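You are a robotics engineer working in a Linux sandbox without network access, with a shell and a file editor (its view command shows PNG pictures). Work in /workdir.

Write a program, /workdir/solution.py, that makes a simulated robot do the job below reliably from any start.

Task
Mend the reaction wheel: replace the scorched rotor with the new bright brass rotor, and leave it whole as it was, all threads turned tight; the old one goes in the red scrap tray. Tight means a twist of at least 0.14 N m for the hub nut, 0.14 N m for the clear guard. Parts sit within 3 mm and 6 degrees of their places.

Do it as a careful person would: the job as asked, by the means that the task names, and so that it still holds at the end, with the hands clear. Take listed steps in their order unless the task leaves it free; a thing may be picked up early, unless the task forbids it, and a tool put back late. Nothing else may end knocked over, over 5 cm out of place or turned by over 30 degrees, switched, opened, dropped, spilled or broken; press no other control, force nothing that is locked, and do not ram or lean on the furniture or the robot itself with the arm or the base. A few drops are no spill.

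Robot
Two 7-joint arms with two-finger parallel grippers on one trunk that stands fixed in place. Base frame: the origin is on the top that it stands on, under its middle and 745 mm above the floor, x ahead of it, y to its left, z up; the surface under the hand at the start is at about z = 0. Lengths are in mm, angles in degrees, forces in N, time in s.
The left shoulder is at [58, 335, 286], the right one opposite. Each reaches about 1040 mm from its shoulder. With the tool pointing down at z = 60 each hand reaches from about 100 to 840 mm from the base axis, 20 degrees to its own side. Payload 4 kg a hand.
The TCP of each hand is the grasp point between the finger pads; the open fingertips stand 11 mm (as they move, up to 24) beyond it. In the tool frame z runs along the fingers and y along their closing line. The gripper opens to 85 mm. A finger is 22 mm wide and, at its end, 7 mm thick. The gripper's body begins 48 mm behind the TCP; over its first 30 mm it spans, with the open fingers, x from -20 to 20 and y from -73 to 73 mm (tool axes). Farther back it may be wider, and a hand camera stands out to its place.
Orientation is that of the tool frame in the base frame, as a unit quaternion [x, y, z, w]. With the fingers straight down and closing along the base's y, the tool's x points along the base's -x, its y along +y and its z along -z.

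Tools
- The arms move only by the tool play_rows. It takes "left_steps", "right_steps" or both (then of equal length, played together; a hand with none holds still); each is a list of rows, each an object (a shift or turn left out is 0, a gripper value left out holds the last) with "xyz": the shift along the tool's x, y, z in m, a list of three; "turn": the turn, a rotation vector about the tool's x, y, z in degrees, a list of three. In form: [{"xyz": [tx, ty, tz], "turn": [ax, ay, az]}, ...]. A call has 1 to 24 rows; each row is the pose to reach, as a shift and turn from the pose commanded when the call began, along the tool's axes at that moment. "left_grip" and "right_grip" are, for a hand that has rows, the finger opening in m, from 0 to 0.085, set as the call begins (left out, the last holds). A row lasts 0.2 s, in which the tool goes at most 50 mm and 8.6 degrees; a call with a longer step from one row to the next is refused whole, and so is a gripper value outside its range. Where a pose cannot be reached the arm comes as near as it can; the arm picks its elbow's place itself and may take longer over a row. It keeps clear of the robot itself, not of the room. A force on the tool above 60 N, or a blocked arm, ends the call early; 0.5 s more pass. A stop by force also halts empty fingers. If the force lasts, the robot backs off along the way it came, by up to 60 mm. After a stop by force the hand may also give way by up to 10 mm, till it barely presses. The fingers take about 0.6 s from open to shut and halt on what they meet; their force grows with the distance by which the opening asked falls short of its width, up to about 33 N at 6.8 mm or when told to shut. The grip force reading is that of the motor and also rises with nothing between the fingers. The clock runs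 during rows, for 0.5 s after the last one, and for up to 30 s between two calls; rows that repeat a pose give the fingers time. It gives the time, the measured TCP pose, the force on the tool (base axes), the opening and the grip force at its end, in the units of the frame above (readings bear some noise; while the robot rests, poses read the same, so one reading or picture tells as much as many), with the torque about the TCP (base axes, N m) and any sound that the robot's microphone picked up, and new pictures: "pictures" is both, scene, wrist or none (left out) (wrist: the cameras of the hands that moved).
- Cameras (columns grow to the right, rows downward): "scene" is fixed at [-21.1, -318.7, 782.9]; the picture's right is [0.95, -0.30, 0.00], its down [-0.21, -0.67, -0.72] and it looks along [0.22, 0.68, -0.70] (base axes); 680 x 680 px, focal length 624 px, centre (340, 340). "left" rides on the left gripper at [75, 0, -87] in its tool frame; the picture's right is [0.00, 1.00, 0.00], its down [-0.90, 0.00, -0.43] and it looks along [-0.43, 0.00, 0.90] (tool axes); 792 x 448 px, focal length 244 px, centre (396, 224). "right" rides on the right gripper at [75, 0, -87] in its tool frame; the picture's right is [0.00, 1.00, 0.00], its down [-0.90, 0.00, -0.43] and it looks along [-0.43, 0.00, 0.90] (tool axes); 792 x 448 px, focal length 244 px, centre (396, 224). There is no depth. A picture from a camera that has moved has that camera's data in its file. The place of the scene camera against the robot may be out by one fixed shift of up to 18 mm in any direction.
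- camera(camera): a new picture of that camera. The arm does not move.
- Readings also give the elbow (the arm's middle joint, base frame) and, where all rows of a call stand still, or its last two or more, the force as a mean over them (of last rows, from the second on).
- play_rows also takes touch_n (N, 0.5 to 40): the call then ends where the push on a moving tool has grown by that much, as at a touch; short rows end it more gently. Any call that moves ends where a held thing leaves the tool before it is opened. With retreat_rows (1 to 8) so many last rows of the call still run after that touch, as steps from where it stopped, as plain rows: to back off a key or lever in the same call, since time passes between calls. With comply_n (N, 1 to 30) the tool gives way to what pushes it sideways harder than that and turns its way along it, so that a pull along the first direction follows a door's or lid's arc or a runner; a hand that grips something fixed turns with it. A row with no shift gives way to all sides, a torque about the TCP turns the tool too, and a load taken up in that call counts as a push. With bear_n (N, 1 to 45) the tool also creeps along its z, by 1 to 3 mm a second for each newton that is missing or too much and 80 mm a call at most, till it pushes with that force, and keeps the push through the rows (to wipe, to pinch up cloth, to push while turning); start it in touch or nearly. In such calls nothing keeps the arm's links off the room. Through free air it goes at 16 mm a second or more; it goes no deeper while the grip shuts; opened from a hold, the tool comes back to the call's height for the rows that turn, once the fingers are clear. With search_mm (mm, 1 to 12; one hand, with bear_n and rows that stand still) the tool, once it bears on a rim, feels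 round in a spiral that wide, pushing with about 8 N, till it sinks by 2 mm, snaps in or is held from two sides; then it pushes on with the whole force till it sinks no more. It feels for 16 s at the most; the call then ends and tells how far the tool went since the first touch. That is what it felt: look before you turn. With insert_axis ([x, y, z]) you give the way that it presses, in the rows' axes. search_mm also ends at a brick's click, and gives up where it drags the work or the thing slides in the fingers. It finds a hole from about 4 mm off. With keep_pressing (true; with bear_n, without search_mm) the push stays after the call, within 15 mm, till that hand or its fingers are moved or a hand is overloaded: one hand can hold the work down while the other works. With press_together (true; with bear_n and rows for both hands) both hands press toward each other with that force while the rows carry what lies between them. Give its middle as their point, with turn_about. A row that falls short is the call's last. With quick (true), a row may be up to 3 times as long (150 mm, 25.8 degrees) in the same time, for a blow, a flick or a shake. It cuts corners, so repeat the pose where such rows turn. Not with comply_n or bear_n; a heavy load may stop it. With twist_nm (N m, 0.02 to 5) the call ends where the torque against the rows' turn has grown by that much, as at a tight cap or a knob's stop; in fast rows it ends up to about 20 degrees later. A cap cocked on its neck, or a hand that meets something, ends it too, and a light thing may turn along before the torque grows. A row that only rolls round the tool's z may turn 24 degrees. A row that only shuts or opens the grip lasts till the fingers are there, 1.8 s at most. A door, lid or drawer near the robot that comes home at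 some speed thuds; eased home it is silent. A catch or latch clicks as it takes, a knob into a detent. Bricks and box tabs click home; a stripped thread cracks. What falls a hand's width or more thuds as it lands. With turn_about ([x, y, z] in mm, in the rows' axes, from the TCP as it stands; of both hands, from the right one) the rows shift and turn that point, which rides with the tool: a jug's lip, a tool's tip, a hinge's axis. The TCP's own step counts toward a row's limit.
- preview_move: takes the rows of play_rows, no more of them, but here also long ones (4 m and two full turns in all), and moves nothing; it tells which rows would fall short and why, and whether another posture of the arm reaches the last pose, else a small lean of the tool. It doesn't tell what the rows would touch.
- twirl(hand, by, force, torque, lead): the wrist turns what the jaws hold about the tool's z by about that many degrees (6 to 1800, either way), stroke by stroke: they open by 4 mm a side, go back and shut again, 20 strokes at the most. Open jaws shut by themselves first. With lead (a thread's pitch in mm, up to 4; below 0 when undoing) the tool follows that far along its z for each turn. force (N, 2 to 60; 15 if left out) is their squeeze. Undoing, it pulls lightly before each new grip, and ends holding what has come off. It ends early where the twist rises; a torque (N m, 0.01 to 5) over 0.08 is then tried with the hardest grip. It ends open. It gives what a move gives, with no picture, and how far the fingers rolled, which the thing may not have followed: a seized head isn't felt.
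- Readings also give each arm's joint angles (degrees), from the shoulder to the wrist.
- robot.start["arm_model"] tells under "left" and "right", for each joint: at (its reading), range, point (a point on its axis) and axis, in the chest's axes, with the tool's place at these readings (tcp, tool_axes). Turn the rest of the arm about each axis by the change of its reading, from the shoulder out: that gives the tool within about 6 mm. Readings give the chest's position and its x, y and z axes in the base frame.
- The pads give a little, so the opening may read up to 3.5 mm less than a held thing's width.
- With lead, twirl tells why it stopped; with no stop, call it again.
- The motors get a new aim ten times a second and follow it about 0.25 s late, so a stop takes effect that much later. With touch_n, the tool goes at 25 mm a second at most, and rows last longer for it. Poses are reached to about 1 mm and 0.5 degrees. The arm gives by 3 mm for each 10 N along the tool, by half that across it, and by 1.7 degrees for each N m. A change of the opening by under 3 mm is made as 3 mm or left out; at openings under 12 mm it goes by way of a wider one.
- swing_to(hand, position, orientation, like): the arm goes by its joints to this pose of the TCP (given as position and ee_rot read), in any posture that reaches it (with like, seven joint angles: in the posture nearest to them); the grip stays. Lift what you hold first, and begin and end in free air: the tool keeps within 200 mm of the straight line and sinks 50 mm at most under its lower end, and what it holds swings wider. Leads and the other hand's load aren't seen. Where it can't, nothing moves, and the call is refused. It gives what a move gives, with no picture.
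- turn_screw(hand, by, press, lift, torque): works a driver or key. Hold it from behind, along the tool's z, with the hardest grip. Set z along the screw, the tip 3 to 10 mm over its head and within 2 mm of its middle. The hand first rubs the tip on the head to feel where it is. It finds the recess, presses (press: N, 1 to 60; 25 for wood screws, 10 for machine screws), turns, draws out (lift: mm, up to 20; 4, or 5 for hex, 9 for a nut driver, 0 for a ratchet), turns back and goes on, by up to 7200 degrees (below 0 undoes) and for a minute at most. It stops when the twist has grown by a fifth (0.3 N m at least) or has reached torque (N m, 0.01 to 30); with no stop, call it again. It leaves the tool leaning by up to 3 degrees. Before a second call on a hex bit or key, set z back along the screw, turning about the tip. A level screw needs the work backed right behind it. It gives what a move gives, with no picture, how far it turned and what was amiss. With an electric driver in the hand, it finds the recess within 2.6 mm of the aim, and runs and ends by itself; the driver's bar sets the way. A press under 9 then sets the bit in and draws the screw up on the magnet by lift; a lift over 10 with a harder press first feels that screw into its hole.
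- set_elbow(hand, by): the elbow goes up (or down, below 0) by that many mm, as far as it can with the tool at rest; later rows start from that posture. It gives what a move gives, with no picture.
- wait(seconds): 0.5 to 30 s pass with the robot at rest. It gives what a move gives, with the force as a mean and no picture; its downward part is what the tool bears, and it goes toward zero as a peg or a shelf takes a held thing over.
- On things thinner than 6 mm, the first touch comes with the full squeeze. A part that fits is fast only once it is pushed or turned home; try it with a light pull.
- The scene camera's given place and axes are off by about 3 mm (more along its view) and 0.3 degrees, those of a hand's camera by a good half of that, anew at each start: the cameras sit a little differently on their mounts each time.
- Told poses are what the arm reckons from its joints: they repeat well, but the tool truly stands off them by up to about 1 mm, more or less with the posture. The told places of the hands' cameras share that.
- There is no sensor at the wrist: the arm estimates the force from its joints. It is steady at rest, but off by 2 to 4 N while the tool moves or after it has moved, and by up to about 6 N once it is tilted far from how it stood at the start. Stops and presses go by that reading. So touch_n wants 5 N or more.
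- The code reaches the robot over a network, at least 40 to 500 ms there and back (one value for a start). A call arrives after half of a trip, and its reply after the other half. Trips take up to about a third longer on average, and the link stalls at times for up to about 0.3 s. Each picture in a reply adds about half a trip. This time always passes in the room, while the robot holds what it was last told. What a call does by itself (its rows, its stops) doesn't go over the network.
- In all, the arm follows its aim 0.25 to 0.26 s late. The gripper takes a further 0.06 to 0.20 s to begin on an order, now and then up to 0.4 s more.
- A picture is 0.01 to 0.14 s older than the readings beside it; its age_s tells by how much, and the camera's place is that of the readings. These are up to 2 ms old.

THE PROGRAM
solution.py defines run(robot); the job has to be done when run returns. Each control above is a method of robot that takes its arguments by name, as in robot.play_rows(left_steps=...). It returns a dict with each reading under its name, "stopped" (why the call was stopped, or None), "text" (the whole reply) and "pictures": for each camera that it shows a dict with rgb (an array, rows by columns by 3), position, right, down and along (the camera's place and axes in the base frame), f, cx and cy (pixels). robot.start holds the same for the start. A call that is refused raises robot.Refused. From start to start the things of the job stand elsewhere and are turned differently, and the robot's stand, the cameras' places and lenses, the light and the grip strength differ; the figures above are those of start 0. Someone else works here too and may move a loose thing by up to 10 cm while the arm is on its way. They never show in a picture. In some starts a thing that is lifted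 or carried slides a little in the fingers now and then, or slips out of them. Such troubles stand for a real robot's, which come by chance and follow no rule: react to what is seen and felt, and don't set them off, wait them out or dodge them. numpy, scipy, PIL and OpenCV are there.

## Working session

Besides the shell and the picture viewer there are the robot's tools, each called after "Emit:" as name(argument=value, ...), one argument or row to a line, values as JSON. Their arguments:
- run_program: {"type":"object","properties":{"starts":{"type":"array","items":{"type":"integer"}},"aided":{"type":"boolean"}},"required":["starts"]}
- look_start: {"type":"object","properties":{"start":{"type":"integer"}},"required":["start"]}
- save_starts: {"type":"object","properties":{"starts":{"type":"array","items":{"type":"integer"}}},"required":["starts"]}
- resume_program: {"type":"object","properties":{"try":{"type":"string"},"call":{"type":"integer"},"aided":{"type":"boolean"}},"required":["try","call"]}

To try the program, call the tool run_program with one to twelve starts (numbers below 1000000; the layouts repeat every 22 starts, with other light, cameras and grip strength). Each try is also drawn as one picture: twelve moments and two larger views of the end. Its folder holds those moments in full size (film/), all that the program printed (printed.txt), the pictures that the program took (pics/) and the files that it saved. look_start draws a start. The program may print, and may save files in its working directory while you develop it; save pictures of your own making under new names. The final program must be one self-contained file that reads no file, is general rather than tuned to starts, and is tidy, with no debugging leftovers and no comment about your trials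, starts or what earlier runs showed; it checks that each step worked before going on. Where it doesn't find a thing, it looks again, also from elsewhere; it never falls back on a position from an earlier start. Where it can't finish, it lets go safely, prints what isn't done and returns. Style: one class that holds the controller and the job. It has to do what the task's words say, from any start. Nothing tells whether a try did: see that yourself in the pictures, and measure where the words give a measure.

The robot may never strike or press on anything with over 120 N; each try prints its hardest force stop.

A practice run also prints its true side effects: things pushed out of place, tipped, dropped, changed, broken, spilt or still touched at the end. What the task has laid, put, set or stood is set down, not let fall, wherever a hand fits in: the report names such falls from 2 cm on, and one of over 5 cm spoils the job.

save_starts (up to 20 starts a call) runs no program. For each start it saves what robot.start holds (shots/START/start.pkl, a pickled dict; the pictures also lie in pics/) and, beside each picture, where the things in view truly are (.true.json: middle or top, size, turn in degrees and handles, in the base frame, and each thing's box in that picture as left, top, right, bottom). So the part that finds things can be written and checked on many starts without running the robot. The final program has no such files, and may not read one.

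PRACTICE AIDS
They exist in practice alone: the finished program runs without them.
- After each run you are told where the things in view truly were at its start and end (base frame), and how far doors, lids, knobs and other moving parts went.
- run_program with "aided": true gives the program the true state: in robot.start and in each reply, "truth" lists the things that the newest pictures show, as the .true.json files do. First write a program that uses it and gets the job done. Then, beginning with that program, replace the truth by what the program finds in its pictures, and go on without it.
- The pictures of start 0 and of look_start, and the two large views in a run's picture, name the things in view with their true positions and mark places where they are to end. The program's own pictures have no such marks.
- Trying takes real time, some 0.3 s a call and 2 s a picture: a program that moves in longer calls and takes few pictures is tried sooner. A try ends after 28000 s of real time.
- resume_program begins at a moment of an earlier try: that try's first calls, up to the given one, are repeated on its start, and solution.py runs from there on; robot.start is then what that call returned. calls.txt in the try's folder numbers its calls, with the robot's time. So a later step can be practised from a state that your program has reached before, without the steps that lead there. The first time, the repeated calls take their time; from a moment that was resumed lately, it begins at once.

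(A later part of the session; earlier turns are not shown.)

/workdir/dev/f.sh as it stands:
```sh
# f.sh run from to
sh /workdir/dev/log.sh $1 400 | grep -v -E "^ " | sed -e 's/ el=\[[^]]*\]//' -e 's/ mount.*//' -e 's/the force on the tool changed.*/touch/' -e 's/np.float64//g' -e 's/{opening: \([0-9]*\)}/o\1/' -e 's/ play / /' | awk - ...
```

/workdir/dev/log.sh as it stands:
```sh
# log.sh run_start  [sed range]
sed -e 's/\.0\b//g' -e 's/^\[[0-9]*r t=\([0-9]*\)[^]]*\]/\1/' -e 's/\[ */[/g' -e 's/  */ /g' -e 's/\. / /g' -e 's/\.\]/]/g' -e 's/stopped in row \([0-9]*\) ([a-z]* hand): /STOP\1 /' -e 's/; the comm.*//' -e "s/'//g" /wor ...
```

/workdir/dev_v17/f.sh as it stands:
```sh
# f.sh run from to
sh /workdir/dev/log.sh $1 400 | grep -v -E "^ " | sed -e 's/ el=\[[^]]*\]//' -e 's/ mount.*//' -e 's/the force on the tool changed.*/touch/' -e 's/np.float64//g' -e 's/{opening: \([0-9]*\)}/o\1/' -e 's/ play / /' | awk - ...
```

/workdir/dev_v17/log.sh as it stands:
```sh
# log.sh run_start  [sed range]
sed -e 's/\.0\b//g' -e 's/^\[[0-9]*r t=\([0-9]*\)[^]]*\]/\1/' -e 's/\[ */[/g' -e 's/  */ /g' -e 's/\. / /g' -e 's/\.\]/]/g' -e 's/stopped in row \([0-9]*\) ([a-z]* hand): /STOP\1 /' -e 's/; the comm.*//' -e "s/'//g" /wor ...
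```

View /workdir/tmp/s.png

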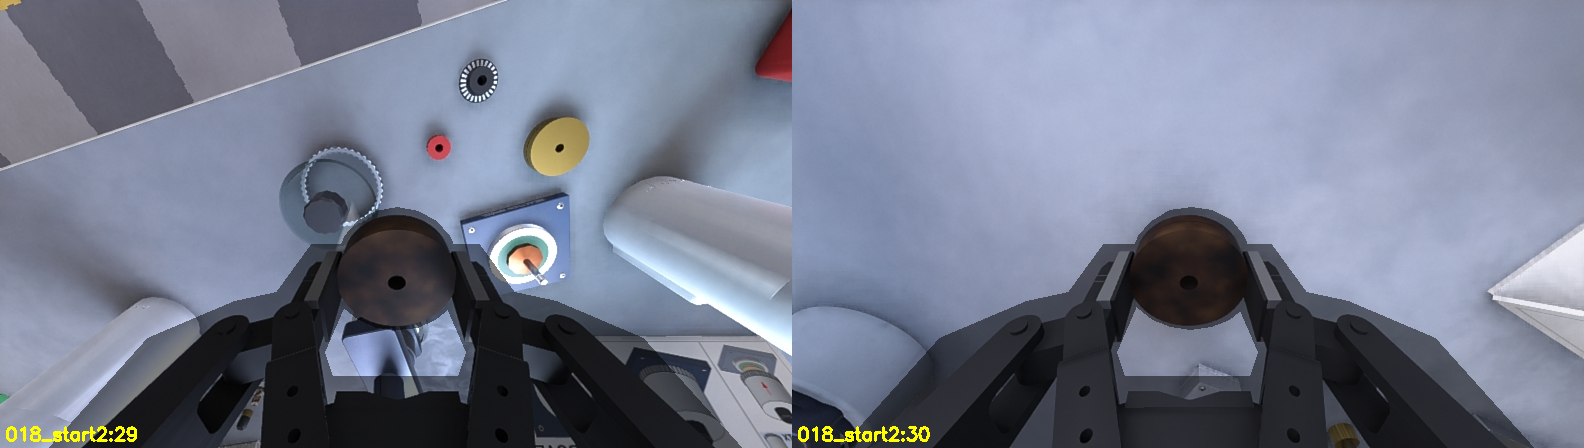

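```bash
cd /workdir && sh dev/f.sh 018_start1 400 2400 230 | sed -n '/> fetch brass/,/> start_thread nut/p' | grep -v "outline" | sed -e 's/ | scorched.*//' -e 's/wheel \[[^]]*\] y[-0-9]* | //' | head -150
```

```text
436 > fetch brass rotor left
441 14 l p=[60.6 640.8 400.8] h=90 F=[-2.5 -1.3 1.4] Tz=-0.19 w=85.3 
447 > sight_part brass rotor ([32 200 21.6],143,0)
447 > hover [32 200 0] ([32 200 21.6],143,0)
452 20 o85 r p=[90.6 154.5 81.7] h=144 F=[1.8 1.4 -1 ] Tz=0.17 w=85.3 
452 > see_part brass rotor [32 200 0] .
452 snap 27 brass rotor [29, 200, 8] y84 | disc [464, 302, 6] y-84 | nut [369, 286, 6] y-61 | guard [145, 47, 43] y140
452 < see_part [30.9 199.9 0 ]
452 < sight_part .
452 > take brass rotor [30.9 199.9 0 ] 143.02 0
455 2 o70 r p=[30.7 200 59.6] h=143 F=[-0.9 0.7 -0.3] Tz=0.05 w=70.5 
456 1 r p=[31 200.3 43.6] h=143 F=[-1.9 1 -1 ] Tz=0.16 w=70.5 
458 9 {touch_n: 8} r p=[31 199.8 21.3] h=143 F=[-0.8 0.5 -1.6] Tz=0.16 w=69.9 
459 1 r p=[31 200 21.4] h=143 F=[-1 0.5 -1.6] Tz=0.16 w=69.9 
461 2 o0 r p=[30.9 200.1 21.8] h=143 F=[-0.2 2.3 0.4] Tz=0.14 w=55.9 
463 6 r p=[31.5 199.5 45.7] h=143 F=[0.3 -0.5 -3.6] Tz=0.16 w=55.9 
463 > park (left, 0)
463 > hover [240.9 62.5 0 ] ([241.1 62.5 21.6],15,0) (24, 50, 90, 160)
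468 19 r p=[168.5 42.8 181.1] h=15 F=[-2.2 1.8 -5 ] Tz=0 w=55.9 
468 snap 28 brass rotor [171, 44, 168] y-44 | disc [464, 302, 6] y-84 | nut [369, 286, 6] y-61 | guard [145, 47, 43] y140
468 > set_down [240.9 62.5 0 ] 15.26 0
473 11 r p=[241.5 62.6 46.2] h=15 F=[-0.6 0.4 -4.8] Tz=0.15 w=55.9 
474 1 r p=[241.8 63 42.4] h=15 F=[-0.1 -0.2 -4.3] Tz=0.07 w=55.9 
475 1 r p=[241.2 62.7 41.6] h=16 F=[0.1 0.3 -3.2] Tz=0.02 w=55.9 
478 11 {touch_n: 6} r p=[240.5 62.5 21.6] h=15 F=[0.1 0.7 -2.2] Tz=-0.01 w=55.9 STOP11 touch
478 < lower 6
479 2 o70 r p=[240.6 62.7 21.6] h=15 F=[1 1.2 0 ] Tz=0.04 w=70.5 
481 6 r p=[241.1 63 55.3] h=15 F=[0.9 1.2 -2.1] Tz=0.05 w=70.5 
481 < set_down True
486 18 r p=[230.6 -249.7 400.7] h=-0 F=[-0.7 0.6 -0.8] Tz=0.11 w=70.5 
489 > sight_part brass rotor ([240.3 62.5 21.6],-6,0)
489 > hover [240.3 62.5 0 ] ([240.3 62.5 21.6],-6,0)
494 22 o85 l p=[240.2 62.5 81.4] h=-6 F=[0.4 -0.5 1.3] Tz=-0.15 w=85.3 
494 > see_part brass rotor [240.3 62.5 0 ] .
494 snap 29 brass rotor [243, 63, 8] y-44 | disc [464, 302, 6] y-84 | nut [369, 286, 6] y-61 | guard [145, 47, 43] y140
494 < see_part [243 63.6 0 ]
494 < sight_part .
494 > take brass rotor [243 63.6 0 ] -6.02 0
497 1 o70 l p=[243 63.9 58.2] h=-6 F=[-1.4 -1.6 1.7] Tz=-0.04 w=70.5 
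498 1 l p=[243.4 63.5 43.8] h=-6 F=[-1.7 0.7 1.9] Tz=-0.01 w=70.5 
500 9 {touch_n: 8} l p=[242.9 63.7 31.8] h=-6 F=[-2.8 0.2 3.8] Tz=-0.12 w=70.5 STOP8 touch
500 < lower 10.2
502 2 l p=[243.7 62.5 61.5] h=-6 F=[-0.8 -0.1 1 ] Tz=-0.22 w=70.5 
502 > recover .
504 10 l p=[243.7 62.7 134.3] h=-6 F=[-1.6 0 -0.2] Tz=-0.19 w=70.5 
504 > fetch brass rotor left
504 > sight_part brass rotor ([243 63.6 21.6],4,0)
504 > hover [243 63.6 0 ] ([243 63.6 21.6],4,0)
507 2 o85 l p=[205.7 61 81.7] h=4 F=[0.4 0.2 0.9] Tz=0.03 w=85.3 
507 > see_part brass rotor [243 63.6 0 ] .
507 snap 30 brass rotor [244, 33, 8] y-44 | disc [464, 302, 6] y-84 | guard [145, 47, 43] y140
507 < see_part [244.4 33 0 ]
507 < sight_part .
507 > sight_part brass rotor ([244.4 33 21.6],-198,0)
507 > hover [244.4 33 0 ] ([244.4 33 21.6],-198,0)
516 30 o85 l p=[279.8 21 81.1] h=162 F=[-0.6 -0.2 1 ] Tz=-0.06 w=85.3 
516 > see_part brass rotor [244.4 33 0 ] .
516 snap 31 brass rotor [244, 33, 8] y-44 | disc [464, 302, 6] y-84 | nut [369, 286, 6] y-61 | guard [145, 47, 43] y140
516 < see_part [245.1 32.9 0 ]
516 < sight_part .
516 > take brass rotor [245.1 32.9 0 ] -198.17 0
518 2 o70 l p=[245 33.1 58.2] h=162 F=[-0.1 -0.5 2.7] Tz=-0.19 w=70.5 
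519 1 l p=[245.7 33.4 43.4] h=162 F=[-0.2 -0.4 3.1] Tz=-0.02 w=70.5 
520 1 l p=[245.6 33.3 43.8] h=162 F=[-0.2 -0.3 3.1] Tz=-0.01 w=70.5 
521 1 l p=[245.2 32.4 43.9] h=162 F=[0.1 -0.4 2.6] Tz=0.05 w=70.5 
523 9 {touch_n: 8} l p=[244.8 32.9 21.9] h=162 F=[-0.5 -0.1 2.3] Tz=-0.13 w=70.5 
524 1 l p=[244.9 32.9 21.9] h=162 F=[-0.7 -0.2 2.6] Tz=-0.11 w=70.5 
526 2 o0 l p=[244.9 33.1 21.9] h=162 F=[-0.9 -0.5 2.3] Tz=-0.15 w=55.6 
528 6 l p=[245.5 33.2 45.3] h=162 F=[0.5 -1.9 -2.3] Tz=-0.12 w=55.6 
528 < fetch True
528 > slide_on brass rotor
537 27 l p=[253.2 185.5 101.8] h=-22 F=[-1.9 -0.9 -1.3] Tz=-0.15 w=55.6 
537 snap 32 brass rotor [254, 185, 88] y132 | disc [464, 302, 6] y-84 | nut [369, 286, 6] y-61 | guard [145, 47, 43] y140
537 wheel [253.1 185.4 67.8]
538 1 l p=[253.3 185.3 101.8] h=-22 F=[-2.1 -1.2 -1.5] Tz=-0.16 w=55.6 
540 23 {touch_n: 6} l p=[254.2 185.4 90.2] h=-22 F=[-2.8 -0.2 -1.5] Tz=-0.05 w=55.6 STOP6 touch
540 < lower 45.6
540 > feel_for_hole
547 2 {bear_n: 10, search_mm: 3} l p=[252.2 186.3 52 ] h=-22 F=[-0.8 -0.5 -2.1] Tz=0.01 w=55.6 STOP2 it sank and bears again, or is held from two sides
549 2 o70 l p=[252.3 186.2 52 ] h=-22 F=[-0.8 -0.5 1 ] Tz=0.01 w=70.5 
551 6 l p=[251.7 186.6 86.7] h=-22 F=[-1.6 -2.1 0.7] Tz=-0.24 w=70.5 
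551 > fetch disc left
551 > sight_part disc ([464.8 302.3 27.9],-4,0)
551 > hover [464.8 302.3 0 ] ([464.8 302.3 27.9],-4,0)
554 9 o85 l p=[389.7 307.9 87.5] h=-4 F=[-0.6 -1.2 0.4] Tz=-0.08 w=85.3 
554 > see_part disc [464.8 302.3 0 ] .
554 snap 33 brass rotor [253, 186, 38] y133 | disc [464, 302, 6] y-84 | nut [369, 286, 6] y-61 | guard [145, 47, 43] y140
554 > seek disc
554 > hover [464.8 302.3 0 ] ([464.8 302.3 0 ],-4,0) (150, 220)
557 2 o85 l p=[390 306.9 150.4] h=-4 F=[-1.4 -1.5 0.8] Tz=-0.25 w=85.3 
557 > see_part disc [464.8 302.3 0 ] .
557 snap 34 brass rotor [253, 186, 38] y133 | disc [464, 302, 6] y-84 | nut [369, 286, 6] y-61 | guard [145, 47, 43] y140
557 > hover [464.8 302.3 0 ] ([464.8 302.3 0 ],66,0) (150, 220)
561 11 o85 l p=[435.1 233.2 149.6] h=66 F=[-1 0 0.8] Tz=-0.11 w=85.3 
561 > see_part disc [464.8 302.3 0 ] .
561 snap 35 brass rotor [253, 186, 38] y133 | disc [464, 302, 6] y-84 | nut [369, 286, 6] y-61 | guard [145, 47, 43] y140
561 > hover [464.8 302.3 0 ] ([464.8 302.3 0 ],-74,0) (150, 220)
567 20 o85 l p=[444.3 374.6 150.4] h=-74 F=[-2.5 -1.5 2.9] Tz=0 w=85.3 
567 > see_part disc [464.8 302.3 0 ] .
567 snap 36 brass rotor [253, 186, 38] y133 | disc [464, 302, 6] y-84 | nut [369, 286, 6] y-61 | guard [145, 47, 43] y140
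574 23 l p=[59.1 639.7 399.9] h=90 F=[-0.8 -0.4 0 ] Tz=-0.03 w=85.3 
581 1 o85 r p=[230.3 -250 399.8] h=-0 F=[-0.8 0.8 -1.5] Tz=0.18 w=85.3 
581 snap 37 brass rotor [253, 186, 38] y133 | disc [464, 302, 6] y-84 | nut [369, 286, 6] y-61 | guard [145, 47, 43] y140
586 14 o85 l p=[228.1 249 400.2] h=-0 F=[0 -0.5 0.1] Tz=-0.06 w=85.3 
586 snap 38 brass rotor [253, 186, 38] y133 | disc [464, 302, 6] y-84 | nut [369, 286, 6] y-61 | guard [145, 47, 43] y140
591 14 l p=[60.8 640.7 399.4] h=90 F=[-0.7 -1.7 1.2] Tz=-0.11 w=85.3 
591 snap 39 brass rotor [253, 186, 38] y133 | disc [464, 302, 6] y-84 | nut [369, 286, 6] y-61 | guard [145, 47, 43] y140
591 > hover [381.7 -21.7] ([381.7 -21.7 0 ],-48,0) (150, 220)
597 22 o85 l p=[329.9 32.8 220.6] h=-48 F=[0.5 -0.7 2.5] Tz=-0.11 w=85.3 
597 > see_part disc [381.7 -21.7] .
597 snap 40 brass rotor [253, 186, 38] y133 | disc [464, 302, 6] y-84 | nut [369, 286, 6] y-61 | guard [145, 47, 43] y140
604 22 l p=[61.3 639.6 400.8] h=90 F=[-1.3 -0.4 -0.1] Tz=-0.07 w=85.3 
604 > hover [381.7 -21.7] ([381.7 -21.7 0 ],-26,0) (150, 220)
607 10 o85 r p=[313.7 11.9 219.8] h=-26 F=[-1.5 1.2 -0.7] Tz=0.03 w=85.3 
607 > see_part disc [381.7 -21.7] .
607 snap 41 brass rotor [253, 186, 38] y133 | disc [464, 302, 6] y-84 | nut [369, 286, 6] y-61 | guard [145, 47, 43] y140
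607 > hover [299.3 -359.7] ([299.3 -359.7 0 ],-7,0) (150, 220)
614 21 o85 r p=[225.5 -350.7 149.8] h=-7 F=[-2.4 1.3 -0.8] Tz=0.15 w=85.3 
614 > see_part disc [299.3 -359.7] .
614 snap 42 brass rotor [253, 186, 38] y133 | disc [464, 302, 6] y-84 | nut [369, 286, 6] y-61 | guard [145, 47, 43] y140
614 > hover [299.3 -359.7] ([299.3 -359.7 0 ],63,0) (150, 220)
618 14 o85 r p=[265.9 -426.2 150 ] h=63 F=[-2 1.8 -1.8] Tz=0.04 w=85.3 
618 > see_part disc [299.3 -359.7] .
618 snap 43 brass rotor [253, 186, 38] y133 | disc [464, 302, 6] y-84 | nut [369, 286, 6] y-61 | guard [145, 47, 43] y140
618 > hover [299.3 -359.7] ([299.3 -359.7 0 ],-77,0) (150, 220)
624 20 o85 r p=[291.4 -322.8 149.4] h=-77 F=[-0.9 1.3 -2.5] Tz=-0.03 w=85.3 
624 > see_part disc [299.3 -359.7] .
624 snap 44 brass rotor [253, 186, 38] y133 | disc [464, 302, 6] y-84 | nut [369, 286, 6] y-61 | guard [145, 47, 43] y140
630 18 r p=[229.9 -250.3 399.9] h=0 F=[-1.4 0.7 -1.1] Tz=0.18 w=85.3 
633 > hover [295 -125.7] ([295 -125.7 0 ],-63,0) (150, 220)
641 28 o85 l p=[261.9 -58.7 219.9] h=-63 F=[0.6 -0.2 2.7] Tz=-0.07 w=85.3 
641 > see_part disc [295 -125.7] .
641 snap 45 brass rotor [253, 186, 38] y133 | disc [464, 302, 6] y-84 | guard [145, 47, 43] y140
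641 > hover [295 -125.7] ([295 -125.7 0 ],7,0) (150, 220)
647 11 o85 l p=[220.6 -135.4 220.9] h=7 F=[-2 0.5 0.8] Tz=0.11 w=85.3 
647 > see_part disc [295 -125.7] .
647 snap 46 brass rotor [253, 186, 38] y133 | disc [464, 302, 6] y-84 | guard [145, 47, 43] y140
656 27 l p=[59.6 639.6 400.3] h=90 F=[-1.4 -1.3 0.4] Tz=-0.07 w=85.3 
663 > hover [295 -125.7] ([295 -125.7 0 ],-29,0) (150, 220)
666 8 o85 r p=[228.2 -89.7 219.8] h=-29 F=[-1.3 -0.3 -1.6] Tz=0.08 w=85.3 
666 > see_part disc [295 -125.7] .
666 snap 47 brass rotor [253, 186, 38] y133 | disc [464, 302, 6] y-84 | nut [369, 286, 6] y-61 | guard [145, 47, 43] y140
666 > hover [251.7 182 ] ([251.7 182 0 ],69,0) (150, 220)
671 15 o85 r p=[225.6 111.8 150.1] h=69 F=[-0.9 0.3 -0.5] Tz=0.23 w=85.3 
671 > see_part disc [251.7 182 ] .
671 snap 48 brass rotor [253, 186, 38] y133 | disc [464, 302, 6] y-84 | guard [145, 47, 43] y140
671 > hover [251.7 182 ] ([251.7 182 0 ],139,0) (150, 220)
675 11 o85 r p=[308.9 133.6 150 ] h=139 F=[0.4 2.7 -0.9] Tz=0.06 w=85.3 
675 > see_part disc [251.7 182 ] .
675 snap 49 brass rotor [253, 186, 38] y133 | disc [464, 302, 6] y-84 | nut [369, 286, 6] y-61 | guard [145, 47, 43] y140
```

```bash
cd /workdir && sh dev/log.sh 018_start5 260 | grep -B8 -A32 DROP | sed -e 's/ el=\[[^]]*\]//' | grep -v "outline\|^chest\|wheel \[[0-9. -]*\] mount" | cut -c1-230
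```

```text
535 play 1 l p=[-27.3 -152.6 44.9] h=-100 F=[0.9 0 2 ] Tz=0.01 w=36.4 
535 > lower ([-27.6 -152.2 27.9],-100,0) 8
537 play 7 {touch_n: 8} l p=[-27.4 -152.1 27.5] h=-100 F=[0.9 -0.4 0.7] Tz=-0.03 w=36.4 
538 play 1 l p=[-27.3 -152.3 27.9] h=-100 F=[0.9 -0.4 0.7] Tz=-0.03 w=36.4 
539 play 2 {opening: 0} l p=[-27.3 -152.2 27.9] h=-100 F=[1.4 0.6 1.4] Tz=-0.08 w=22.1 
541 play 6 l p=[-27.5 -152.7 52.1] h=-100 F=[-0.6 -0.2 0.2] Tz=-0.07 w=22.1 
541 < fetch True
541 > slide_on disc
544 DROP l p=[14 -121.2 52.6] h=-95 F=[0.9 0 0.1] Tz=-0.1 w=0 ght_elbow: [-46.1, -395, 688.1]
left joints allow a turn about the tools z of: [230, -190]
STOP4 the held thing left the tool
544 > recover .
545 play 3 l p=[13.8 -121.1 92.7] h=-95 F=[0.8 0.7 -1.2] Tz=-0.03 w=0 
545 > seek disc
545 > hover [14 -121.2 0 ] ([14 -121.2 0 ],-96,0) (150, 220)
546 play 2 {opening: 85} l p=[18.3 -83.7 149.9] h=-96 F=[-0.5 0.8 1.6] Tz=0.04 w=84.7 
546 < hover True
546 > see_part disc [14 -121.2 0 ] .
546 snap 34 wheel [142, 85, 34] y-70 | brass rotor [142, 85, 38] y-65 | disc [-17, -147, 6] y-120 | nut [260, 152, 6] y11 | guard [100, -168, 43] y-135 | scorched rotor [286, 311, 12] y179
546 < see_part [-17.3 -146.9 0 ]
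546 > fetch disc left
546 > sight_part disc ([-17.3 -146.9 27.9],-99,0)
546 > hover [-17.3 -146.9 0 ] ([-17.3 -146.9 27.9],-99,0)
548 play 2 {opening: 85} l p=[-12 -109.4 87.9] h=-99 F=[-0.3 -0.6 0.8] Tz=0 w=84.7 
548 < hover True
548 > see_part disc [-17.3 -146.9 0 ] .
548 snap 35 wheel [142, 85, 34] y-70 | brass rotor [142, 85, 38] y-65 | disc [-17, -147, 6] y-120 | nut [260, 152, 6] y11 | guard [100, -168, 43] y-135 | scorched rotor [286, 311, 12] y179
--
768 play 1 l p=[99.9 -168.2 117.4] h=-66 F=[0.3 -1 -0.4] Tz=0.08 w=48.3 
768 > lower ([100.2 -168.6 94.7],-65,0) 8
771 play 10 {touch_n: 8} l p=[100 -169 94.9] h=-66 F=[0.9 -0.3 1.1] Tz=0.03 w=48.3 
771 play 1 l p=[100 -168.9 95 ] h=-66 F=[0.9 -0.3 1.1] Tz=0.03 w=48.3 
773 play 2 {opening: 0} l p=[100 -168.9 95.1] h=-66 F=[1.2 -0.2 1.4] Tz=0.03 w=34 
775 play 6 l p=[100.1 -168.4 119 ] h=-65 F=[1.4 0 -0.3] Tz=-0.06 w=34 
775 < fetch True
775 > start_thread guard
777 DROP l p=[126.9 -88.7 121.3] h=-73 F=[-0.2 -1.1 0.3] Tz=-0.04 w=0 ght_elbow: [-45.9, -394, 688]
left joints allow a turn about the tools z of: [240, -200]
STOP5 the held thing left the tool
777 > recover .
778 play 3 l p=[126.6 -88.2 161.3] h=-73 F=[0.5 1.1 1.1] Tz=-0.12 w=0 
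778 > seek guard
778 > hover [126.9 -88.7 0 ] ([126.9 -88.7 0 ],-81,0) (150, 220)
780 play 2 {opening: 85} l p=[114.9 -13.8 150 ] h=-81 F=[0.8 0.2 1.2] Tz=0.05 w=85.3 
780 < hover True
780 > see_part guard [126.9 -88.7 0 ] .
780 snap 46 wheel [143, 85, 34] y-70 | brass rotor [143, 85, 38] y-65 | disc [143, 85, 52] y-91 | nut [143, 85, 65] y62 | guard [125, -151, 43] y-135 | scorched rotor [286, 311, 12] y179
780 > hover [126.9 -88.7 0 ] ([126.9 -88.7 0 ],-11,0) (150, 220)
784 play 11 {opening: 85} l p=[53.6 -75.1 149.5] h=-11 F=[0.4 0.1 0.3] Tz=0.01 w=85.3 
784 < hover True
784 > see_part guard [126.9 -88.7 0 ] .
784 snap 47 wheel [143, 85, 34] y-70 | brass rotor [143, 85, 38] y-65 | disc [143, 85, 52] y-91 | nut [143, 85, 65] y62 | guard [125, -151, 43] y-135 | scorched rotor [286, 311, 12] y179
784 < see_part [124.9 -150.9 0 ]
784 > fetch guard left
784 > sight_part guard ([124.9 -150.9 94.7],-82,0)
784 > hover [124.9 -150.9 0 ] ([124.9 -150.9 94.7],-82,0)
788 play 12 {opening: 85} l p=[115.4 -77.7 155.1] h=-82 F=[-0.8 -0.2 0.1] Tz=-0.16 w=85.3 
788 < hover True
788 > see_part guard [124.9 -150.9 0 ] .
788 snap 48 wheel [143, 85, 34] y-70 | brass rotor [143, 85, 38] y-65 | disc [143, 85, 52] y-91 | nut [143, 85, 65] y62 | guard [125, -151, 43] y-135 | scorched rotor [286, 311, 12] y179
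```

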